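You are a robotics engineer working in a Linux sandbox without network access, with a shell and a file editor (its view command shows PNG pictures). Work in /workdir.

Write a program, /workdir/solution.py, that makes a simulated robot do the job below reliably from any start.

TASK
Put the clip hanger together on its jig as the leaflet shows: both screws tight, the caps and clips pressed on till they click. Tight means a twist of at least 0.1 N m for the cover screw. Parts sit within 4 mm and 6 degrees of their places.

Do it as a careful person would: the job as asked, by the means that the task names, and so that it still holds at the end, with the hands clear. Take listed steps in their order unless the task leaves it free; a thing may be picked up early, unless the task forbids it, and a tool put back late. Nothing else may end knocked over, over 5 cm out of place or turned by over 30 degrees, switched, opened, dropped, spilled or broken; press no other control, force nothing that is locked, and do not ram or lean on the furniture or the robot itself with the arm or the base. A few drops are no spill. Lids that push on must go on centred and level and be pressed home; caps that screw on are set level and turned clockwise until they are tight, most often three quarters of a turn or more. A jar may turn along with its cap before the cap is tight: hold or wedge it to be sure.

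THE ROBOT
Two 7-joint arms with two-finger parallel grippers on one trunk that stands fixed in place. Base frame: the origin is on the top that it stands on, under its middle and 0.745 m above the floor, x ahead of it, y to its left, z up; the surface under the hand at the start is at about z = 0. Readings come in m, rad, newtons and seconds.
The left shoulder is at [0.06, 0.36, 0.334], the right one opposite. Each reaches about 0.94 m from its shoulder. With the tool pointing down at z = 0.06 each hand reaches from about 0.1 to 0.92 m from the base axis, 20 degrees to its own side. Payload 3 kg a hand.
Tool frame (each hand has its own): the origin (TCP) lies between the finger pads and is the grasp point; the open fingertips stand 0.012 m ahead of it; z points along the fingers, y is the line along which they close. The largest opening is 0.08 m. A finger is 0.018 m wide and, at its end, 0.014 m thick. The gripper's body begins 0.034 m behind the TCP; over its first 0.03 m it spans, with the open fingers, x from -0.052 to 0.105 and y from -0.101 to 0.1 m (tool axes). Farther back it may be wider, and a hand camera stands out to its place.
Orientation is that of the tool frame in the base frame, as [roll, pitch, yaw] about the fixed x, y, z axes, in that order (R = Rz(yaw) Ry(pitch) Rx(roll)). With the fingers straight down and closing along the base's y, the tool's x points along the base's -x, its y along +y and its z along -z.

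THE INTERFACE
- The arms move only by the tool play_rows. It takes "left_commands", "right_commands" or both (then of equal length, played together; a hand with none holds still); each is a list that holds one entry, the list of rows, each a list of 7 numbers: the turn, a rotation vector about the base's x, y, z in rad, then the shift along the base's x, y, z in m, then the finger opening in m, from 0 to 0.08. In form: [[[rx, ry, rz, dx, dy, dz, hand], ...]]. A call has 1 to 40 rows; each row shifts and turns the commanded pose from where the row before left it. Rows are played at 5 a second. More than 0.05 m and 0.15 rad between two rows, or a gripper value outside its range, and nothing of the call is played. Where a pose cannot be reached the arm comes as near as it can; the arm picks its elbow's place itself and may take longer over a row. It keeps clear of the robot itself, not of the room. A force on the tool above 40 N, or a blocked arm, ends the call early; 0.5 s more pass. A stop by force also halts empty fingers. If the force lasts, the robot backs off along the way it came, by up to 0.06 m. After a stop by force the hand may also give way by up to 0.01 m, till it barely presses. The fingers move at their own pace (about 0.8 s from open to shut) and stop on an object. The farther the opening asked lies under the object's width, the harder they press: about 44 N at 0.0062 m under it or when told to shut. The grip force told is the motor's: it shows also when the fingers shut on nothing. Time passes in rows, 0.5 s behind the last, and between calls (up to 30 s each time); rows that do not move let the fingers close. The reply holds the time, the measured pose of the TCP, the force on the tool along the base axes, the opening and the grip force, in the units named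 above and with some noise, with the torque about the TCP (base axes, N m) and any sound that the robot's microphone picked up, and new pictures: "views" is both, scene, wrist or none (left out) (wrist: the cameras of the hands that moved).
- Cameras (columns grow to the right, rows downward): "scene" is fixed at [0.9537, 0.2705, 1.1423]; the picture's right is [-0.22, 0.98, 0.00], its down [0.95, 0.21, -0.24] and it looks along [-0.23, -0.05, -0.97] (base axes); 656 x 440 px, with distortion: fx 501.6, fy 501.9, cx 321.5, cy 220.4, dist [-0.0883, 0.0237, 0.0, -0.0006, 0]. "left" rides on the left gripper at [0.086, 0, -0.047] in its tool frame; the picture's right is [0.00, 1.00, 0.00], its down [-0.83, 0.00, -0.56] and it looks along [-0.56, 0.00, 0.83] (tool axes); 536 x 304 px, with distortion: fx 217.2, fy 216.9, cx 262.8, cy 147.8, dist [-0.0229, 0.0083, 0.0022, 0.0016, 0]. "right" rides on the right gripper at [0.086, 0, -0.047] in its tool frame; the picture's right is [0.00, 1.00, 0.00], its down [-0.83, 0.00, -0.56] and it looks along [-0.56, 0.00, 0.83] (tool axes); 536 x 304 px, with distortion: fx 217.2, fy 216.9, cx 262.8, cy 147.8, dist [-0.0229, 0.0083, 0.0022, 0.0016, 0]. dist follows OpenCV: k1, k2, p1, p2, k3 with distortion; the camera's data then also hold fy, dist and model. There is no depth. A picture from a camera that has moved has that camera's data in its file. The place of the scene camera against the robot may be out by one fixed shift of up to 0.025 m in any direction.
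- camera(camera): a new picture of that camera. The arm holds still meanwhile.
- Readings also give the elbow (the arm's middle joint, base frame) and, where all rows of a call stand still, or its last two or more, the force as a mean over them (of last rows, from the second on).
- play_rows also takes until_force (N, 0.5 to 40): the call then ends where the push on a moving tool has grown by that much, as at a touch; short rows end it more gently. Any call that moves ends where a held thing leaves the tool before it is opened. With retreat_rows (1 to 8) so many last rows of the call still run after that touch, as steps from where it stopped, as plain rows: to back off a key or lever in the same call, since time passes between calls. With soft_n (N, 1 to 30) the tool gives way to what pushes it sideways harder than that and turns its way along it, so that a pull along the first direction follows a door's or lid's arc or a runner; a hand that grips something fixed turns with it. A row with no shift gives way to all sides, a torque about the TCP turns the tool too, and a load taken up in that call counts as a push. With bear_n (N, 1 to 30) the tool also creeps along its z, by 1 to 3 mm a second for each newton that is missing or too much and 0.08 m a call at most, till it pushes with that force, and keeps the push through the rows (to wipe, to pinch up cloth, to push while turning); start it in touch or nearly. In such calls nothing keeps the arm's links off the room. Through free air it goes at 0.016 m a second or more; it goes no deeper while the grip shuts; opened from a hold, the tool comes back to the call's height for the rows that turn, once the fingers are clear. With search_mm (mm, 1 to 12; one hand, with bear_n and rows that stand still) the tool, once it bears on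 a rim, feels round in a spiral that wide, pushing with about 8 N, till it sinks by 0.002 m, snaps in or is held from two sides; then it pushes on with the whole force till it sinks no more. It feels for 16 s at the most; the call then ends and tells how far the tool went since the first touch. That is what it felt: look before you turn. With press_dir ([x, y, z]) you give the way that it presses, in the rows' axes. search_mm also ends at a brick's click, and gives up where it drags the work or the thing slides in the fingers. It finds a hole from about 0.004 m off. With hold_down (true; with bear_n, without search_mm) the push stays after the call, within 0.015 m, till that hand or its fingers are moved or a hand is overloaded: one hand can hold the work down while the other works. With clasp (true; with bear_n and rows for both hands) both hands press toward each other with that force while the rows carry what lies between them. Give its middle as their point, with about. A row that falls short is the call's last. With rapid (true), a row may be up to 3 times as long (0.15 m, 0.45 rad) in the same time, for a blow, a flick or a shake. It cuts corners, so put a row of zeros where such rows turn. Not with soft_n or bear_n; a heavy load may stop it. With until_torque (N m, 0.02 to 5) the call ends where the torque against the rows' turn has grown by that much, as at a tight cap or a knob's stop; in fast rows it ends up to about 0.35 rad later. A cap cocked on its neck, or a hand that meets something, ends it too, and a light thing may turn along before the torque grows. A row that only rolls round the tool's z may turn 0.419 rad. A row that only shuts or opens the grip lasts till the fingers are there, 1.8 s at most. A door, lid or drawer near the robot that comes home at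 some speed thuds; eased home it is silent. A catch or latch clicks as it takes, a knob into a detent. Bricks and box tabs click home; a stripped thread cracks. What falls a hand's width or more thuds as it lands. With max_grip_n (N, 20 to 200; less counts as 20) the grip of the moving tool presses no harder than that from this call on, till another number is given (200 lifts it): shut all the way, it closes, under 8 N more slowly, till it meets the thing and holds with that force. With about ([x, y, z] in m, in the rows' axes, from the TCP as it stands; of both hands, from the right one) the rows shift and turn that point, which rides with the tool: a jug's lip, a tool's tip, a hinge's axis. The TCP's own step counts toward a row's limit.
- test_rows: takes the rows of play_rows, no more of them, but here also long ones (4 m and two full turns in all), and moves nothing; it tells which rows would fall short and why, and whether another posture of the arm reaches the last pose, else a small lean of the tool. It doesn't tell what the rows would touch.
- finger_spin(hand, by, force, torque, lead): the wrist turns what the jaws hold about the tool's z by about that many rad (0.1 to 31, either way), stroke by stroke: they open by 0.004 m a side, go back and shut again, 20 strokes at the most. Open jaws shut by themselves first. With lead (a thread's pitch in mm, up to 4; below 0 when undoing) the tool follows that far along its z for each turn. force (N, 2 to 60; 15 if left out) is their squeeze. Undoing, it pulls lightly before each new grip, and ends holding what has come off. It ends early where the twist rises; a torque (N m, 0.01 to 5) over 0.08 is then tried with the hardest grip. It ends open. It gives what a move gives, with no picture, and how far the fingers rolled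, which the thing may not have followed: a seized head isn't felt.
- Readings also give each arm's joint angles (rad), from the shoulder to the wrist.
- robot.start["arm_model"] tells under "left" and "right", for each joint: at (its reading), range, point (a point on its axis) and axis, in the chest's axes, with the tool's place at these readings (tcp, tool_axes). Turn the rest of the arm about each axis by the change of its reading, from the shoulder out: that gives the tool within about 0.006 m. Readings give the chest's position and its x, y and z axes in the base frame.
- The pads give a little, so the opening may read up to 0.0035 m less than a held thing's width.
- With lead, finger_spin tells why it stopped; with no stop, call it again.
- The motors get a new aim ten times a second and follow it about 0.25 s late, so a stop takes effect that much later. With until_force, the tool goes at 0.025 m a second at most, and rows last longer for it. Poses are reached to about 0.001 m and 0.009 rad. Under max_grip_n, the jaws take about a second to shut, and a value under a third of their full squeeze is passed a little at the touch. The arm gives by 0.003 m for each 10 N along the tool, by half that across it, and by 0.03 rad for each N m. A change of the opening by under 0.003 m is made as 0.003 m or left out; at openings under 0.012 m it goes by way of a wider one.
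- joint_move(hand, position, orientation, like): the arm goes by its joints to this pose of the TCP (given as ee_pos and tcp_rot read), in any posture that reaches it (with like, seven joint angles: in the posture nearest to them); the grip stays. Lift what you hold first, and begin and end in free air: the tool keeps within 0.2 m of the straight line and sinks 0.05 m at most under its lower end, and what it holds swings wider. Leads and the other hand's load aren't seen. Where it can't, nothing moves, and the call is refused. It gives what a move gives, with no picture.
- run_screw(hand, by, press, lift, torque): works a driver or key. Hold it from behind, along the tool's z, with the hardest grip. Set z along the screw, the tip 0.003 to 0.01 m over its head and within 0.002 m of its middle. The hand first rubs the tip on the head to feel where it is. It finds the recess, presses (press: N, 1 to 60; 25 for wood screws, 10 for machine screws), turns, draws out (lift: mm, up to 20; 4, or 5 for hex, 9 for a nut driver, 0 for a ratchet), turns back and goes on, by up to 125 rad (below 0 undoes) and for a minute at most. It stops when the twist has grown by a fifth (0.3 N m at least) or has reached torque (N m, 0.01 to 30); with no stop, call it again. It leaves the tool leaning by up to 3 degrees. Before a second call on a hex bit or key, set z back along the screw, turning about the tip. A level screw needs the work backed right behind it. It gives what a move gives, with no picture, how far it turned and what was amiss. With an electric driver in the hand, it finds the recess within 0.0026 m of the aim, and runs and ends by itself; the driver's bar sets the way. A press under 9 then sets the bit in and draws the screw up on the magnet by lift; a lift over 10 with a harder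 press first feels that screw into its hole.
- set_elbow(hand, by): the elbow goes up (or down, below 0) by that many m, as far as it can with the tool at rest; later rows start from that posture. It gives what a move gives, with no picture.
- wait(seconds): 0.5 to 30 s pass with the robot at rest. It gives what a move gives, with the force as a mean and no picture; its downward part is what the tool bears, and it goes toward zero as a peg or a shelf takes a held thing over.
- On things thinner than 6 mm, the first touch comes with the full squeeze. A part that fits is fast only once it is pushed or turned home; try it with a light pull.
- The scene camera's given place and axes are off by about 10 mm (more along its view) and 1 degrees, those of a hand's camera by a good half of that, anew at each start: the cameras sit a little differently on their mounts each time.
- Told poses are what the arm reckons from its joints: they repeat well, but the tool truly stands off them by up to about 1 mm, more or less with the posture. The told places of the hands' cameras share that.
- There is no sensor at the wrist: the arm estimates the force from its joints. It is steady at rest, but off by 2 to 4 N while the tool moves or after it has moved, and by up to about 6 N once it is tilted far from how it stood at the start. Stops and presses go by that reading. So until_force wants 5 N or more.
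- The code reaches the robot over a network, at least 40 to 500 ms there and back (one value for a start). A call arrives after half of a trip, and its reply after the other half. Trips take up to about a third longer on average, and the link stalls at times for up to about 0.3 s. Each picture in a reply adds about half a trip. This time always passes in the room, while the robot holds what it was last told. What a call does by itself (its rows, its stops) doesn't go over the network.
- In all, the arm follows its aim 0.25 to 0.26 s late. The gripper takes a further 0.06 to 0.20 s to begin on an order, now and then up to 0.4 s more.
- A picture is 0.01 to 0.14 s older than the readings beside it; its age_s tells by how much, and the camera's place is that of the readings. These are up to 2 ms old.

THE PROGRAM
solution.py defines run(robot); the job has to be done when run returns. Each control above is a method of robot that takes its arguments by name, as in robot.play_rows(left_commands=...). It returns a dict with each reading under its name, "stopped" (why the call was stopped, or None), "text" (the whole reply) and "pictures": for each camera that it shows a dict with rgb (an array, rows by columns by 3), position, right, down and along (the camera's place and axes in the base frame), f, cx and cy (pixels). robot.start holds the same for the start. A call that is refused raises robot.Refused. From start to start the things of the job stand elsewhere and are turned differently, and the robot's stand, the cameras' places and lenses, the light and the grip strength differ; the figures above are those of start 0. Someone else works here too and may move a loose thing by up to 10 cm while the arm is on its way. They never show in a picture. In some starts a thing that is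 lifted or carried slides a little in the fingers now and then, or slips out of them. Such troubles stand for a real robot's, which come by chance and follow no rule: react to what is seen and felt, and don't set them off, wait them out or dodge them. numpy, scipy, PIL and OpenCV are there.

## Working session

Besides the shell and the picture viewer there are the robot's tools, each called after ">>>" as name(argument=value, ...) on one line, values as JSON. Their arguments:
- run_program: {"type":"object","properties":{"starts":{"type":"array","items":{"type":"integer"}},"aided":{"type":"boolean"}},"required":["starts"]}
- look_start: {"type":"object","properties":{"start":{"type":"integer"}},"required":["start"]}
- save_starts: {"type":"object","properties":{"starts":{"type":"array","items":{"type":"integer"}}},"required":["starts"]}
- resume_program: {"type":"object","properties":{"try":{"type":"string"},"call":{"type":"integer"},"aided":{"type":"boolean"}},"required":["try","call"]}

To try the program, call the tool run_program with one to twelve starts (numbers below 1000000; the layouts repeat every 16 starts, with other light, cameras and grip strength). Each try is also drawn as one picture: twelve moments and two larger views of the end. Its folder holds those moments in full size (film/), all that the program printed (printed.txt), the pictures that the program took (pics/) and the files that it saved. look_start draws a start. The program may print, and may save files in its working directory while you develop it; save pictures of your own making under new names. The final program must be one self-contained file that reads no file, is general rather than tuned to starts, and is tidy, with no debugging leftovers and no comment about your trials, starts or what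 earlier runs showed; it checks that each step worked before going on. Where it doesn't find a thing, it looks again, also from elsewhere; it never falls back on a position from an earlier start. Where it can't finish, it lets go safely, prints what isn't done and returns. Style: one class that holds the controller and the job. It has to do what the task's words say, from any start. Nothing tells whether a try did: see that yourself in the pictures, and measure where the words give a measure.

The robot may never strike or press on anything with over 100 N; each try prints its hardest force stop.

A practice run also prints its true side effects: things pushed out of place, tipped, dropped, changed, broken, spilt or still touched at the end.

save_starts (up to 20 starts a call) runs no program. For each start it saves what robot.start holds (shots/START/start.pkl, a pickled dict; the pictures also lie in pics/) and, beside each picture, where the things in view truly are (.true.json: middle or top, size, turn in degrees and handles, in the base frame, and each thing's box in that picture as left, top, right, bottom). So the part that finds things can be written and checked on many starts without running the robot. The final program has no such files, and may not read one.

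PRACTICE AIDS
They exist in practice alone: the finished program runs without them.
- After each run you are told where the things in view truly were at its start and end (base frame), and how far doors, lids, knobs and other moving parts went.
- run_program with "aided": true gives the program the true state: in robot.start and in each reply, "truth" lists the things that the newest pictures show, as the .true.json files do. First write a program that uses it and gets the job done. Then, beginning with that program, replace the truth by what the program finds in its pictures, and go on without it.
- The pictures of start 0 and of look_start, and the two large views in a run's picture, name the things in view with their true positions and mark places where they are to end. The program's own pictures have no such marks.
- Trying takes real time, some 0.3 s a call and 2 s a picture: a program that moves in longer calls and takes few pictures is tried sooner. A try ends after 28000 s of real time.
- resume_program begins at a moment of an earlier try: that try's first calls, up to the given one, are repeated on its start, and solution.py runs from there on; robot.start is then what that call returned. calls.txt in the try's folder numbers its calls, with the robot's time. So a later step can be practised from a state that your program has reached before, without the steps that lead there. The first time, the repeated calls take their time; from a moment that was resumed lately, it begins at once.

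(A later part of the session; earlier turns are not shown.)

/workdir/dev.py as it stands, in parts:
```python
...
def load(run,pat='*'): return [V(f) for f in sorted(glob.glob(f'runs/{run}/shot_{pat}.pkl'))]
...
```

>>> run_program(starts=[405,406,407,408,410,411,412,413,414,415,416,425], aided=false)

```text
start 405: the program ran to its end; ended at 2177 s after 1043 calls; force stops 0; side effects: none; picture: runs/084_start405/film.png
truly, at the start (base frame, m): pinned yoke middle [0.703, -0.14, 0.02], turned -178.0 degrees; brass hook middle [0.744, -0.346, 0.005], turned 142.0 degrees; left hanger arm middle [0.797, 0.039, 0.017], turned 70.0 degrees; right hanger arm middle [0.735, 0.406, 0.017], turned 14.0 degrees; yoke cover middle [0.548, -0.145, 0.021], turned -178.0 degrees; cranked trouser bar middle [0.65, 0.52, 0.008], turned 180.0 degrees; cover screw middle [0.835, -0.176, 0.004], turned -62.0 degrees; cover screw middle [0.744, -0.258, 0.004], turned -106.0 degrees; domed cap middle [0.414, -0.038, 0.008], turned -111.0 degrees; trouser clip middle [0.748, 0.63, 0.007], turned -72.0 degrees; domed cap middle [0.467, 0.296, 0.008], turned -38.0 degrees; trouser clip middle [0.59, 0.629, 0.007], turned -63.0 degrees; leaflet middle [0.31, 0.223, 0.133], turned 90.0 degrees; fittings board middle [0.632, -0.183, 0.009], turned 92.0 degrees; stubby screwdriver middle [0.451, 0.591, 0.052], turned -85.0 degrees; screwdriver stand middle [0.452, 0.593, 0.019], turned 98.0 degrees
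truly, at the end (base frame, m): pinned yoke middle [0.665, 0.17, 0.024], turned -90.0 degrees; brass hook middle [0.62, 0.169, 0.023], turned 91.0 degrees; left hanger arm middle [0.694, 0.073, 0.033], turned 90.0 degrees; right hanger arm middle [0.694, 0.266, 0.033], turned 90.0 degrees; yoke cover middle [0.665, 0.17, 0.032], turned 90.0 degrees; cranked trouser bar middle [0.737, 0.17, 0.038], turned 90.0 degrees; cover screw middle [0.665, 0.194, 0.031], turned 88.0 degrees; cover screw middle [0.665, 0.146, 0.031], turned -147.0 degrees; domed cap middle [0.725, 0.004, 0.05], turned -172.0 degrees; trouser clip middle [0.763, 0.084, 0.039], turned 89.0 degrees; domed cap middle [0.726, 0.335, 0.05], turned -68.0 degrees; trouser clip middle [0.763, 0.254, 0.039], turned 89.0 degrees; stubby screwdriver middle [0.452, 0.591, 0.052], turned -86.0 degrees; screwdriver stand middle [0.452, 0.593, 0.019], turned 98.0 degrees
The clip hanger is put together.

start 406: the program ran to its end; ended at 1960 s after 904 calls; force stops 0; side effects: none; picture: runs/084_start406/film.png
truly, at the start (base frame, m): pinned yoke middle [0.67, -0.174, 0.02], turned 177.0 degrees; brass hook middle [0.415, -0.261, 0.01], turned 121.0 degrees; left hanger arm middle [0.73, -0.077, 0.017], turned 177.0 degrees; right hanger arm middle [0.697, 0.425, 0.017], turned 18.0 degrees; yoke cover middle [0.516, -0.165, 0.021], turned 177.0 degrees; cranked trouser bar middle [0.559, 0.531, 0.008], turned -179.0 degrees; cover screw middle [0.672, -0.365, 0.004], turned -49.0 degrees; cover screw middle [0.747, -0.219, 0.008], turned 15.0 degrees; domed cap middle [0.519, 0.094, 0.008], turned -150.0 degrees; trouser clip middle [0.698, 0.673, 0.007], turned -139.0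 degrees; domed cap middle [0.555, 0.403, 0.008], turned 79.0 degrees; trouser clip middle [0.706, 0.592, 0.007], turned 80.0 degrees; leaflet middle [0.389, 0.185, 0.133], turned 90.0 degrees; stubby screwdriver middle [0.498, 0.632, 0.052], turned -96.0 degrees; fittings board middle [0.596, -0.21, 0.009], turned 87.0 degrees; screwdriver stand middle [0.498, 0.634, 0.019], turned 88.0 degrees
truly, at the end (base frame, m): pinned yoke middle [0.665, 0.17, 0.024], turned 90.0 degrees; brass hook middle [0.62, 0.17, 0.023], turned 90.0 degrees; left hanger arm middle [0.694, 0.073, 0.033], turned 90.0 degrees; right hanger arm middle [0.694, 0.266, 0.033], turned 90.0 degrees; yoke cover middle [0.666, 0.17, 0.033], turned -90.0 degrees; cranked trouser bar middle [0.737, 0.17, 0.038], turned 90.0 degrees; cover screw middle [0.665, 0.194, 0.031], turned 18.0 degrees; cover screw middle [0.665, 0.146, 0.032], turned 2.0 degrees; domed cap middle [0.725, 0.003, 0.05], turned 150.0 degrees; trouser clip middle [0.762, 0.085, 0.039], turned 90.0 degrees; domed cap middle [0.726, 0.336, 0.05], turned 19.0 degrees; trouser clip middle [0.763, 0.255, 0.039], turned 90.0 degrees; stubby screwdriver middle [0.498, 0.632, 0.052], turned -96.0 degrees; screwdriver stand middle [0.498, 0.634, 0.019], turned 88.0 degrees; fittings board middle [0.595, -0.212, 0.009], turned 86.0 degrees
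The clip hanger is put together.

start 407: the program ran to its end; ended at 2119 s after 1007 calls; force stops 1, the hardest at 41 N; side effects: none; picture: runs/084_start407/film.png
truly, at the start (base frame, m): pinned yoke middle [0.707, -0.36, 0.012], turned -149.0 degrees; brass hook middle [0.438, -0.097, 0.005], turned -159.0 degrees; left hanger arm middle [0.676, -0.073, 0.017], turned 158.0 degrees; right hanger arm middle [0.72, 0.417, 0.017], turned 27.0 degrees; yoke cover middle [0.574, -0.145, 0.021], turned 177.0 degrees; cranked trouser bar middle [0.655, 0.53, 0.008], turned -179.0 degrees; cover screw middle [0.839, -0.152, 0.004], turned 103.0 degrees; cover screw middle [0.843, 0.003, 0.004], turned -34.0 degrees; domed cap middle [0.526, 0.014, 0.008], turned 72.0 degrees; trouser clip middle [0.731, 0.628, 0.007], turned 31.0 degrees; domed cap middle [0.826, 0.202, 0.008], turned -17.0 degrees; trouser clip middle [0.567, 0.424, 0.007], turned -46.0 degrees; stubby screwdriver middle [0.618, 0.616, 0.052], turned -129.0 degrees; fittings board middle [0.654, -0.189, 0.009], turned 87.0 degrees; screwdriver stand middle [0.62, 0.618, 0.019], turned 54.0 degrees; leaflet middle [0.307, 0.201, 0.133], turned 92.0 degrees
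truly, at the end (base frame, m): pinned yoke middle [0.665, 0.17, 0.024], turned -90.0 degrees; brass hook middle [0.62, 0.17, 0.023], turned 90.0 degrees; left hanger arm middle [0.694, 0.073, 0.033], turned 90.0 degrees; right hanger arm middle [0.693, 0.266, 0.033], turned 90.0 degrees; yoke cover middle [0.665, 0.169, 0.032], turned 90.0 degrees; cranked trouser bar middle [0.737, 0.17, 0.038], turned 90.0 degrees; cover screw middle [0.665, 0.194, 0.031], turned 123.0 degrees; cover screw middle [0.665, 0.146, 0.031], turned 29.0 degrees; domed cap middle [0.725, 0.336, 0.05], turned 69.0 degrees; trouser clip middle [0.763, 0.085, 0.039], turned 90.0 degrees; domed cap middle [0.726, 0.004, 0.05], turned -50.0 degrees; trouser clip middle [0.763, 0.256, 0.039], turned 90.0 degrees; stubby screwdriver middle [0.618, 0.616, 0.052], turned -130.0 degrees; screwdriver stand middle [0.62, 0.618, 0.019], turned 54.0 degrees
The clip hanger is put together.

start 408: the program ran to its end; ended at 2062 s after 903 calls; force stops 0; side effects: none; picture: runs/084_start408/film.png
truly, at the start (base frame, m): pinned yoke middle [0.797, -0.156, 0.02], turned -101.0 degrees; brass hook middle [0.482, -0.006, 0.005], turned -177.0 degrees; left hanger arm middle [0.802, 0.04, 0.017], turned 62.0 degrees; right hanger arm middle [0.701, 0.416, 0.017], turned 27.0 degrees; yoke cover middle [0.585, -0.165, 0.021], turned 180.0 degrees; cranked trouser bar middle [0.65, 0.519, 0.008], turned 180.0 degrees; cover screw middle [0.734, -0.303, 0.004], turned 90.0 degrees; cover screw middle [0.555, -0.077, 0.004], turned 15.0 degrees; domed cap middle [0.627, -0.328, 0.008], turned 13.0 degrees; trouser clip middle [0.683, 0.6, 0.007], turned 132.0 degrees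; domed cap middle [0.437, 0.387, 0.008], turned -28.0 degrees; trouser clip middle [0.559, 0.69, 0.007], turned 47.0 degrees; stubby screwdriver middle [0.479, 0.603, 0.052], turned -91.0 degrees; leaflet middle [0.298, 0.218, 0.133], turned 87.0 degrees; fittings board middle [0.667, -0.205, 0.009], turned 90.0 degrees; screwdriver stand middle [0.479, 0.605, 0.019], turned 92.0 degrees
truly, at the end (base frame, m): pinned yoke middle [0.665, 0.17, 0.024], turned -90.0 degrees; brass hook middle [0.62, 0.171, 0.023], turned 89.0 degrees; left hanger arm middle [0.694, 0.073, 0.033], turned 90.0 degrees; right hanger arm middle [0.694, 0.266, 0.033], turned 90.0 degrees; yoke cover middle [0.665, 0.169, 0.032], turned 90.0 degrees; cranked trouser bar middle [0.738, 0.169, 0.038], turned 90.0 degrees; cover screw middle [0.665, 0.146, 0.031], turned 84.0 degrees; cover screw middle [0.665, 0.194, 0.031], turned 61.0 degrees; domed cap middle [0.726, 0.335, 0.05], turned -164.0 degrees; trouser clip middle [0.763, 0.084, 0.039], turned 90.0 degrees; domed cap middle [0.725, 0.004, 0.05], turned 124.0 degrees; trouser clip middle [0.763, 0.254, 0.039], turned 91.0 degrees; stubby screwdriver middle [0.479, 0.603, 0.052], turned -92.0 degrees; screwdriver stand middle [0.479, 0.605, 0.019], turned 92.0 degrees
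The clip hanger is put together.

start 410: the program ran to its end; ended at 1778 s after 881 calls; force stops 4, the hardest at 43 N; side effects: none; picture: runs/084_start410/film.png
truly, at the start (base frame, m): pinned yoke middle [0.658, -0.159, 0.02], turned 176.0 degrees; brass hook middle [0.524, -0.315, 0.005], turned 103.0 degrees; left hanger arm middle [0.808, 0.026, 0.017], turned 69.0 degrees; right hanger arm middle [0.683, 0.427, 0.017], turned 178.0 degrees; yoke cover middle [0.503, -0.149, 0.021], turned 176.0 degrees; cranked trouser bar middle [0.645, 0.518, 0.008], turned -179.0 degrees; cover screw middle [0.797, -0.215, 0.004], turned 6.0 degrees; cover screw middle [0.523, -0.213, 0.012], turned -106.0 degrees; domed cap middle [0.496, 0.203, 0.008], turned 111.0 degrees; trouser clip middle [0.777, 0.592, 0.007], turned -82.0 degrees; domed cap middle [0.562, 0.415, 0.008], turned 52.0 degrees; trouser clip middle [0.495, 0.299, 0.007], turned -174.0 degrees; leaflet middle [0.304, 0.168, 0.133], turned 90.0 degrees; fittings board middle [0.583, -0.194, 0.009], turned 86.0 degrees; stubby screwdriver middle [0.524, 0.632, 0.052], turned -62.0 degrees; screwdriver stand middle [0.523, 0.634, 0.019], turned 121.0 degrees
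truly, at the end (base frame, m): pinned yoke middle [0.665, 0.17, 0.024], turned 90.0 degrees; brass hook middle [0.62, 0.17, 0.023], turned 91.0 degrees; left hanger arm middle [0.693, 0.073, 0.033], turned 90.0 degrees; right hanger arm middle [0.694, 0.266, 0.033], turned 90.0 degrees; yoke cover middle [0.664, 0.169, 0.032], turned -90.0 degrees; cranked trouser bar middle [0.737, 0.169, 0.038], turned 90.0 degrees; cover screw middle [0.665, 0.146, 0.031], turned 58.0 degrees; cover screw middle [0.665, 0.194, 0.031], turned 131.0 degrees; domed cap middle [0.726, 0.335, 0.05], turned 77.0 degrees; trouser clip middle [0.762, 0.084, 0.039], turned 90.0 degrees; domed cap middle [0.725, 0.004, 0.05], turned 23.0 degrees; trouser clip middle [0.763, 0.254, 0.039], turned 90.0 degrees; stubby screwdriver middle [0.524, 0.632, 0.052], turned -63.0 degrees; screwdriver stand middle [0.523, 0.634, 0.019], turned 121.0 degrees
The clip hanger is put together.

start 411: the program ran to its end; ended at 2029 s after 1050 calls; force stops 2, the hardest at 40 N; side effects: none; picture: runs/084_start411/film.png
truly, at the start (base frame, m): pinned yoke middle [0.76, -0.114, 0.019], turned 10.0 degrees; brass hook middle [0.734, -0.346, 0.005], turned 129.0 degrees; left hanger arm middle [0.848, 0.026, 0.017], turned -117.0 degrees; right hanger arm middle [0.745, 0.401, 0.017], turned 15.0 degrees; yoke cover middle [0.612, -0.15, 0.021], turned -179.0 degrees; cranked trouser bar middle [0.65, 0.544, 0.008], turned 179.0 degrees; cover screw middle [0.466, -0.246, 0.004], turned 80.0 degrees; cover screw middle [0.449, -0.086, 0.004], turned 36.0 degrees; domed cap middle [0.465, -0.046, 0.008], turned 2.0 degrees; trouser clip middle [0.816, 0.269, 0.007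], turned 14.0 degrees; domed cap middle [0.468, 0.265, 0.008], turned -175.0 degrees; trouser clip middle [0.794, 0.6, 0.007], turned 83.0 degrees; fittings board middle [0.695, -0.189, 0.009], turned 91.0 degrees; leaflet middle [0.302, 0.179, 0.133], turned 95.0 degrees; stubby screwdriver middle [0.64, 0.639, 0.052], turned -97.0 degrees; screwdriver stand middle [0.64, 0.641, 0.019], turned 87.0 degrees
truly, at the end (base frame, m): pinned yoke middle [0.665, 0.169, 0.024], turned 90.0 degrees; brass hook middle [0.62, 0.169, 0.023], turned 91.0 degrees; left hanger arm middle [0.694, 0.073, 0.033], turned 91.0 degrees; right hanger arm middle [0.693, 0.266, 0.033], turned 90.0 degrees; yoke cover middle [0.664, 0.17, 0.033], turned 90.0 degrees; cranked trouser bar middle [0.737, 0.17, 0.038], turned 90.0 degrees; cover screw middle [0.665, 0.145, 0.032], turned 65.0 degrees; cover screw middle [0.665, 0.193, 0.032], turned -180.0 degrees; domed cap middle [0.726, 0.004, 0.05], turned -57.0 degrees; trouser clip middle [0.762, 0.255, 0.039], turned 90.0 degrees; domed cap middle [0.724, 0.336, 0.05], turned 6.0 degrees; trouser clip middle [0.763, 0.085, 0.039], turned 91.0 degrees; stubby screwdriver middle [0.64, 0.639, 0.052], turned -97.0 degrees; screwdriver stand middle [0.64, 0.641, 0.019], turned 87.0 degrees
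The clip hanger is put together.

start 412: the program ran to its end; ended at 1862 s after 932 calls; force stops 3, the hardest at 41 N; side effects: none; picture: runs/084_start412/film.png
truly, at the start (base frame, m): pinned yoke middle [0.74, -0.165, 0.02], turned 180.0 degrees; brass hook middle [0.602, -0.331, 0.005], turned -121.0 degrees; left hanger arm middle [0.682, -0.075, 0.017], turned 161.0 degrees; right hanger arm middle [0.618, 0.432, 0.017], turned 179.0 degrees; yoke cover middle [0.585, -0.165, 0.021], turned 180.0 degrees; cranked trouser bar middle [0.635, 0.535, 0.008], turned 179.0 degrees; cover screw middle [0.817, -0.092, 0.004], turned 2.0 degrees; cover screw middle [0.641, -0.204, 0.012], turned -4.0 degrees; domed cap middle [0.471, 0.225, 0.008], turned -8.0 degrees; trouser clip middle [0.807, 0.67, 0.007], turned 56.0 degrees; domed cap middle [0.489, 0.367, 0.008], turned -178.0 degrees; trouser clip middle [0.82, 0.304, 0.007], turned 126.0 degrees; leaflet middle [0.319, 0.205, 0.133], turned 87.0 degrees; fittings board middle [0.667, -0.205, 0.009], turned 90.0 degrees; stubby screwdriver middle [0.627, 0.619, 0.052], turned -116.0 degrees
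truly, at the end (base frame, m): pinned yoke middle [0.665, 0.169, 0.024], turned -90.0 degrees; brass hook middle [0.62, 0.169, 0.023], turned 91.0 degrees; left hanger arm middle [0.694, 0.073, 0.033], turned 90.0 degrees; right hanger arm middle [0.694, 0.266, 0.033], turned 90.0 degrees; yoke cover middle [0.666, 0.169, 0.033], turned 90.0 degrees; cranked trouser bar middle [0.738, 0.17, 0.038], turned 90.0 degrees; cover screw middle [0.665, 0.145, 0.032], turned 66.0 degrees; cover screw middle [0.665, 0.193, 0.031], turned 20.0 degrees; domed cap middle [0.726, 0.004, 0.05], turned -98.0 degrees; trouser clip middle [0.764, 0.085, 0.039], turned 90.0 degrees; domed cap middle [0.725, 0.336, 0.05], turned 2.0 degrees; trouser clip middle [0.763, 0.255, 0.039], turned 90.0 degrees; stubby screwdriver middle [0.628, 0.619, 0.052], turned -116.0 degrees; screwdriver stand middle [0.629, 0.621, 0.019], turned 68.0 degrees
The clip hanger is put together.

start 413: the program ran to its end; ended at 1901 s after 954 calls; force stops 0; side effects: none; picture: runs/084_start413/film.png
truly, at the start (base frame, m): pinned yoke middle [0.834, -0.1, 0.012], turned -81.0 degrees; brass hook middle [0.679, -0.353, 0.005], turned 138.0 degrees; left hanger arm middle [0.628, -0.083, 0.017], turned 139.0 degrees; right hanger arm middle [0.818, 0.314, 0.017], turned 92.0 degrees; yoke cover middle [0.585, -0.165, 0.021], turned -180.0 degrees; cranked trouser bar middle [0.531, 0.521, 0.008], turned 176.0 degrees; cover screw middle [0.858, -0.227, 0.004], turned 48.0 degrees; cover screw middle [0.823, 0.146, 0.004], turned 113.0 degrees; domed cap middle [0.467, 0.07, 0.008], turned -127.0 degrees; trouser clip middle [0.763, 0.575, 0.007], turned 49.0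 degrees; domed cap middle [0.45, 0.162, 0.008], turned -21.0 degrees; trouser clip middle [0.672, 0.672, 0.007], turned 24.0 degrees; leaflet middle [0.305, 0.227, 0.133], turned 93.0 degrees; fittings board middle [0.667, -0.205, 0.009], turned 90.0 degrees; stubby screwdriver middle [0.566, 0.637, 0.052], turned -89.0 degrees; screwdriver stand middle [0.566, 0.64, 0.019], turned 95.0 degrees
truly, at the end (base frame, m): pinned yoke middle [0.665, 0.17, 0.024], turned -90.0 degrees; brass hook middle [0.62, 0.17, 0.023], turned 90.0 degrees; left hanger arm middle [0.693, 0.074, 0.033], turned 90.0 degrees; right hanger arm middle [0.694, 0.267, 0.033], turned 90.0 degrees; yoke cover middle [0.665, 0.17, 0.033], turned 90.0 degrees; cranked trouser bar middle [0.737, 0.169, 0.038], turned 90.0 degrees; cover screw middle [0.665, 0.146, 0.031], turned 11.0 degrees; cover screw middle [0.665, 0.194, 0.031], turned 160.0 degrees; domed cap middle [0.725, 0.004, 0.05], turned 173.0 degrees; trouser clip middle [0.762, 0.084, 0.039], turned 90.0 degrees; domed cap middle [0.725, 0.336, 0.05], turned 159.0 degrees; trouser clip middle [0.763, 0.254, 0.039], turned 89.0 degrees; stubby screwdriver middle [0.566, 0.637, 0.052], turned -89.0 degrees; screwdriver stand middle [0.566, 0.64, 0.019], turned 95.0 degrees
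The clip hanger is put together.

start 414: the program ran to its end; ended at 1727 s after 833 calls; force stops 1, the hardest at 40 N; side effects: none; picture: runs/084_start414/film.png
truly, at the start (base frame, m): pinned yoke middle [0.488, -0.074, 0.012], turned -53.0 degrees; brass hook middle [0.543, -0.318, 0.011], turned 77.0 degrees; left hanger arm middle [0.681, -0.075, 0.017], turned 158.0 degrees; right hanger arm middle [0.749, 0.389, 0.017], turned 7.0 degrees; yoke cover middle [0.517, -0.21, 0.021], turned -174.0 degrees; cranked trouser bar middle [0.623, 0.517, 0.008], turned 178.0 degrees; cover screw middle [0.843, -0.164, 0.004], turned -53.0 degrees; cover screw middle [0.803, 0.089, 0.004], turned -24.0 degrees; domed cap middle [0.485, 0.134, 0.008], turned -78.0 degrees; trouser clip middle [0.508, 0.407, 0.007], turned -151.0 degrees; domed cap middle [0.746, 0.576, 0.008], turned -50.0 degrees; trouser clip middle [0.625, 0.649, 0.007], turned 55.0 degrees; leaflet middle [0.311, 0.253, 0.133], turned 84.0 degrees; stubby screwdriver middle [0.435, 0.601, 0.052], turned -104.0 degrees; screwdriver stand middle [0.436, 0.603, 0.019], turned 80.0 degrees; fittings board middle [0.604, -0.24, 0.009], turned 96.0 degrees
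truly, at the end (base frame, m): pinned yoke middle [0.665, 0.17, 0.024], turned 90.0 degrees; brass hook middle [0.62, 0.171, 0.023], turned 90.0 degrees; left hanger arm middle [0.694, 0.074, 0.033], turned 90.0 degrees; right hanger arm middle [0.693, 0.267, 0.033], turned 90.0 degrees; yoke cover middle [0.665, 0.17, 0.033], turned 90.0 degrees; cranked trouser bar middle [0.737, 0.17, 0.038], turned 90.0 degrees; cover screw middle [0.665, 0.146, 0.032], turned 40.0 degrees; cover screw middle [0.665, 0.194, 0.032], turned 26.0 degrees; domed cap middle [0.724, 0.337, 0.05], turned -107.0 degrees; trouser clip middle [0.762, 0.255, 0.039], turned 90.0 degrees; domed cap middle [0.725, 0.004, 0.05], turned -84.0 degrees; trouser clip middle [0.762, 0.085, 0.039], turned 90.0 degrees; stubby screwdriver middle [0.435, 0.601, 0.052], turned -104.0 degrees; screwdriver stand middle [0.436, 0.603, 0.019], turned 80.0 degrees; fittings board middle [0.604, -0.24, 0.009], turned 96.0 degrees
The clip hanger is put together.

start 415: the program ran to its end; ended at 1893 s after 916 calls; force stops 1, the hardest at 41 N; side effects: none; picture: runs/084_start415/film.png
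truly, at the start (base frame, m): pinned yoke middle [0.532, -0.346, 0.012], turned 161.0 degrees; brass hook middle [0.775, -0.348, 0.005], turned -114.0 degrees; left hanger arm middle [0.809, -0.021, 0.017], turned 53.0 degrees; right hanger arm middle [0.804, 0.324, 0.017], turned -41.0 degrees; yoke cover middle [0.585, -0.165, 0.021], turned -180.0 degrees; cranked trouser bar middle [0.65, 0.52, 0.008], turned 180.0 degrees; cover screw middle [0.522, -0.089, 0.004], turned -59.0 degrees; cover screw middle [0.535, -0.05, 0.004], turned 121.0 degrees; domed cap middle [0.495, -0.017, 0.008], turned -160.0 degrees; trouser clip middle [0.764, 0.623, 0.007], turned 45.0 degrees; domed cap middle [0.831, 0.444, 0.008], turned -32.0 degrees; trouser clip middle [0.511, 0.335, 0.007], turned -178.0 degrees; fittings board middle [0.667, -0.205, 0.009], turned 90.0 degrees; leaflet middle [0.313, 0.072, 0.133], turned 87.0 degrees; stubby screwdriver middle [0.581, 0.66, 0.052], turned -122.0 degrees; screwdriver stand middle [0.583, 0.662, 0.019], turned 62.0 degrees
truly, at the end (base frame, m): pinned yoke middle [0.665, 0.17, 0.024], turned 90.0 degrees; brass hook middle [0.62, 0.17, 0.023], turned 90.0 degrees; left hanger arm middle [0.693, 0.073, 0.033], turned 90.0 degrees; right hanger arm middle [0.694, 0.266, 0.033], turned 89.0 degrees; yoke cover middle [0.665, 0.17, 0.032], turned 90.0 degrees; cranked trouser bar middle [0.738, 0.169, 0.038], turned 90.0 degrees; cover screw middle [0.665, 0.146, 0.031], turned 60.0 degrees; cover screw middle [0.665, 0.194, 0.031], turned 164.0 degrees; domed cap middle [0.726, 0.336, 0.05], turned 167.0 degrees; trouser clip middle [0.763, 0.084, 0.039], turned 89.0 degrees; domed cap middle [0.725, 0.004, 0.05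], turned -61.0 degrees; trouser clip middle [0.764, 0.254, 0.039], turned 90.0 degrees; stubby screwdriver middle [0.582, 0.66, 0.052], turned -123.0 degrees; screwdriver stand middle [0.583, 0.662, 0.019], turned 62.0 degrees
The clip hanger is put together.

start 416: the program ran to its end; ended at 1986 s after 963 calls; force stops 0; side effects: none; picture: runs/084_start416/film.png
truly, at the start (base frame, m): pinned yoke middle [0.85, -0.16, 0.012], turned 89.0 degrees; brass hook middle [0.473, -0.292, 0.005], turned 87.0 degrees; left hanger arm middle [0.822, 0.209, 0.017], turned 59.0 degrees; right hanger arm middle [0.734, 0.422, 0.017], turned 21.0 degrees; yoke cover middle [0.585, -0.165, 0.021], turned 180.0 degrees; cranked trouser bar middle [0.671, 0.536, 0.008], turned 180.0 degrees; cover screw middle [0.725, -0.074, 0.004], turned -48.0 degrees; cover screw middle [0.707, -0.266, 0.012], turned 18.0 degrees; domed cap middle [0.462, -0.112, 0.008], turned -164.0 degrees; trouser clip middle [0.631, 0.637, 0.007], turned 163.0 degrees; domed cap middle [0.505, 0.187, 0.008], turned -133.0 degrees; trouser clip middle [0.475, 0.336, 0.007], turned -39.0 degrees; leaflet middle [0.307, 0.21, 0.133], turned 95.0 degrees; fittings board middle [0.667, -0.205, 0.009], turned 90.0 degrees; stubby screwdriver middle [0.501, 0.636, 0.052], turned -77.0 degrees; screwdriver stand middle [0.5, 0.638, 0.019], turned 106.0 degrees
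truly, at the end (base frame, m): pinned yoke middle [0.665, 0.17, 0.024], turned 90.0 degrees; brass hook middle [0.621, 0.169, 0.023], turned 90.0 degrees; left hanger arm middle [0.694, 0.073, 0.033], turned 90.0 degrees; right hanger arm middle [0.694, 0.266, 0.033], turned 90.0 degrees; yoke cover middle [0.665, 0.169, 0.032], turned 90.0 degrees; cranked trouser bar middle [0.738, 0.169, 0.038], turned 90.0 degrees; cover screw middle [0.665, 0.146, 0.031], turned 69.0 degrees; cover screw middle [0.665, 0.194, 0.031], turned 43.0 degrees; domed cap middle [0.726, 0.004, 0.05], turned -172.0 degrees; trouser clip middle [0.764, 0.084, 0.039], turned 90.0 degrees; domed cap middle [0.726, 0.335, 0.05], turned -133.0 degrees; trouser clip middle [0.763, 0.254, 0.039], turned 91.0 degrees; stubby screwdriver middle [0.501, 0.636, 0.052], turned -78.0 degrees; screwdriver stand middle [0.5, 0.638, 0.019], turned 106.0 degrees
The clip hanger is put together.

start 425: the program ran to its end; ended at 1877 s after 925 calls; force stops 3, the hardest at 43 N; side effects: none; picture: runs/084_start425/film.png
truly, at the start (base frame, m): pinned yoke middle [0.461, -0.384, 0.02], turned 164.0 degrees; brass hook middle [0.294, -0.452, 0.01], turned -35.0 degrees; left hanger arm middle [0.437, -0.232, 0.017], turned 153.0 degrees; right hanger arm middle [0.475, 0.269, 0.017], turned 11.0 degrees; yoke cover middle [0.312, -0.34, 0.021], turned 164.0 degrees; cranked trouser bar middle [0.413, 0.386, 0.008], turned 179.0 degrees; cover screw middle [0.567, -0.337, 0.004], turned -158.0 degrees; domed cap middle [0.54, 0.103, 0.008], turned 58.0 degrees; trouser clip middle [0.47, 0.557, 0.007], turned 165.0 degrees; domed cap middle [0.279, 0.542, 0.008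], turned 73.0 degrees; trouser clip middle [0.167, 0.211, 0.007], turned -133.0 degrees; fittings board middle [0.38, -0.402, 0.009], turned 74.0 degrees; leaflet middle [0.194, -0.058, 0.133], turned 90.0 degrees
truly, at the end (base frame, m): pinned yoke middle [0.415, 0.02, 0.024], turned 90.0 degrees; brass hook middle [0.37, 0.02, 0.023], turned 90.0 degrees; left hanger arm middle [0.444, -0.076, 0.033], turned 90.0 degrees; right hanger arm middle [0.443, 0.117, 0.033], turned 90.0 degrees; yoke cover middle [0.415, 0.02, 0.032], turned -90.0 degrees; cranked trouser bar middle [0.487, 0.021, 0.038], turned 90.0 degrees; cover screw middle [0.415, -0.004, 0.031], turned 171.0 degrees; cover screw middle [0.415, 0.044, 0.031], turned -146.0 degrees; domed cap middle [0.475, 0.186, 0.05], turned 37.0 degrees; trouser clip middle [0.513, 0.106, 0.039], turned 90.0 degrees; domed cap middle [0.475, -0.145, 0.05], turned -14.0 degrees; trouser clip middle [0.513, -0.064, 0.039], turned 90.0 degrees; fittings board middle [0.38, -0.402, 0.009], turned 73.0 degrees; stubby screwdriver middle [0.209, 0.469, 0.052], turned -61.0 degrees; screwdriver stand middle [0.208, 0.471, 0.019], turned 123.0 degrees
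The clip hanger is put together.
```

```bash
cd /workdir && cmp solution.py runs/084_start425/solution.py && echo same; grep -c "open(\|truth\|pickle" solution.py; grep -n "#" solution.py | grep -v -- "-----"; python3 - <<'E'
import glob,os,json,numpy as np
for s in (405,407,411):
    fs=sorted(glob.glob(f'runs/084_start{s}/pics/*.png'),key=lambda f:int(os.path.basename(f).split('_')[0])); out=[]
    for f in fs[34:]:
        j=f[:-4]+'.json'
        if not os.path.exists(j): continue
        j=json.load(open(j)); p,a,d=(np.array(j[k]) for k in('position','along','down'))
        z=0.83*a-0.56*d; x=-0.56*a-0.83*d; t=1000*(p-0.086*x+0.047*z)
        out.append('%s:%d,%d,%d'%(os.path.basename(f)[:-4].replace('_left','l').replace('_right','r'),*t))
    print(s,' '.join(out))
E
```

```text
same
0
405 167r:735,-130,70 170r:705,-141,64 185l:653,-82,71 193l:634,-68,58 201l:664,169,55 203l:664,168,37 215l:687,171,115 220r:777,-343,59 223r:760,-324,60 238l:705,58,75 242l:697,86,74 249l:648,171,71 251l:649,171,54 260l:666,171,115 262l:761,411,99 268l:667,418,63 276l:665,205,77 278l:665,204,58 289l:701,219,125 294l:793,39,103 299l:798,-15,65 311l:537,38,101 316l:521,116,62 324l:665,135,77 326l:665,135,56 336l:701,123,124 341l:555,-177,74 346l:548,-144,77 356l:624,-30,67 365l:616,-70,59 382l:600,-90,57 386l:575,-69,58 394l:665,169,73 396l:666,172,54 405l:689,171,125 414r:856,-166,44 418r:827,-144,46 422r:834,-175,57 440l:610,6,40 446l:558,7,59 453l:584,38,73 461l:661,202,83 463l:662,202,65 516r:776,-258,54 521r:742,-234,44 527r:745,-261,58 543l:608,30,42 549l:559,27,59 557l:582,58,73 567l:661,154,83 569l:661,152,64 677l:717,170,123 681l:651,531,148 691l:647,533,60 706l:753,173,89 708l:754,174,71 719l:724,171,129 723l:504,291,41 731l:462,297,65 748l:611,286,54 752l:573,291,75 758l:719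,334,91 760l:722,333,73 778l:715,252,141 781l:436,-67,40 790l:413,-36,65 812r:485,-23,40 815r:454,-48,61 821r:726,6,90 823r:727,4,70 844r:706,68,140 909l:581,647,61 920l:588,629,62 934l:604,554,61 941l:594,571,63 953l:762,254,84 955l:762,254,65 974l:736,214,129 979l:742,649,61 986l:747,630,63 995l:769,428,61 1000l:747,443,63 1014l:771,451,61 1022l:752,451,64 1029l:761,85,84 1031l:761,84,66 1045l:735,128,129
407 161r:741,-358,63 163r:707,-358,57 182l:622,56,76 186l:593,71,69 194l:665,171,54 196l:665,170,36 207l:688,172,116 214r:464,-75,59 220r:428,-73,61 242l:517,-92,63 250l:467,-67,61 260l:648,171,69 262l:648,171,50 272l:666,171,115 277l:745,421,98 283l:652,413,62 289l:666,205,76 292l:665,205,57 302l:704,219,124 305l:688,-83,103 312l:609,-74,61 326l:664,137,75 329l:666,135,57 339l:703,123,125 343l:592,-160,79 352l:574,-143,76 366l:697,162,86 371l:658,191,93 381l:756,146,68 389l:734,170,70 399l:665,172,73 401l:665,171,53 411l:688,172,125 417r:862,-149,45 423r:819,-136,46 430r:844,-155,59 446l:609,7,40 452l:560,7,60 458l:587,38,73 466l:660,193,84 468l:661,194,65 522r:849,9,50 528r:809,7,38 533r:841,1,59 551l:609,29,40 557l:560,26,59 562l:583,56,72 572l:651,88,72 576l:608,76,62 579l:647,99,78 589l:677,116,72 593l:662,75,61 599l:648,98,79 611l:650,133,72 614l:676,95,62 616l:651,100,80 623l:635,130,73 627l:674,108,62 633l:649,98,79 652l:616,285,39 656l:571,264,57 660l:577,303,73 669l:662,154,82 671l:663,153,63 767l:718,170,122 771l:656,542,147 781l:704,545,59 794l:753,121,88 796l:752,119,68 807l:725,170,129 810l:558,-8,41 813l:526,15,62 818l:726,336,91 820l:727,336,71 842l:719,253,141 845l:834,239,41 848l:826,201,63 853l:726,4,90 855l:726,4,72 875l:719,89,141 928l:580,411,58 930l:567,424,61 939l:762,257,85 941l:763,257,65 968l:736,214,130 971l:740,645,61 980l:730,627,64 986l:761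,86,86 989l:762,86,67 1012l:737,129,129
411 153r:782,-107,77 156r:736,-116,72 173l:654,-84,72 181l:631,-72,58 189l:663,168,55 191l:663,168,36 203l:687,170,116 210r:770,-342,59 213r:757,-326,60 227l:704,59,73 231l:696,82,73 237l:648,168,68 239l:648,169,50 248l:665,170,115 250l:770,403,99 256l:675,413,62 264l:663,204,77 266l:664,203,58 278l:701,217,125 285l:823,27,99 293l:849,103,77 310l:758,158,113 317l:729,102,74 329l:665,135,76 331l:665,136,57 342l:702,122,125 345l:622,-157,82 348l:611,-150,76 359l:641,-78,56 365l:612,-106,67 380l:625,-101,57 386l:613,-70,59 398l:694,159,86 402l:663,169,90 408l:663,168,74 410l:663,169,55 420l:687,168,125 423l:464,-113,58 425l:448,-115,48 433l:446,-82,60 453l:646,-33,40 456l:598,-34,58 461l:604,-17,72 470l:660,197,83 472l:660,197,64 508l:613,285,42 512l:568,262,60 514l:567,297,70 525l:613,283,41 528l:569,262,59 538l:569,300,73 548l:658,198,82 550l:658,196,63 602l:476,-272,42 608l:436,-262,47 611l:454,-252,61 622l:659,150,83 624l:658,150,65 748l:717,169,123 754l:650,554,148 764l:696,557,61 784l:630,501,148 790l:581,504,60 797l:750,220,89 800l:750,221,70 809l:722,169,131 811l:502,254,42 817l:465,264,64 827l:721,334,92 829l:722,334,74 850l:715,251,142 857r:497,-22,37 865r:462,-45,63 883l:522,-78,42 887l:493,-50,64 893l:725,3,92 895l:724,3,72 911l:717,85,143 970l:832,274,59 972l:815,269,61 980l:760,256,85 982l:760,255,66 1010l:734,212,129 1015l:792,619,60 1019l:791,600,63 1026l:759,83,83 1028l:760,84,64 1056l:735,127,128
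```

```bash
cd /workdir && cmp solution.py keep/solution_084.py && echo identical && python3 -m py_compile solution.py && echo compiles && grep -nE "open\(|pickle|np\.load|imread|truth" solution.py | head; wc -l solution.py
```

```text
identical
compiles
2017 solution.py
```

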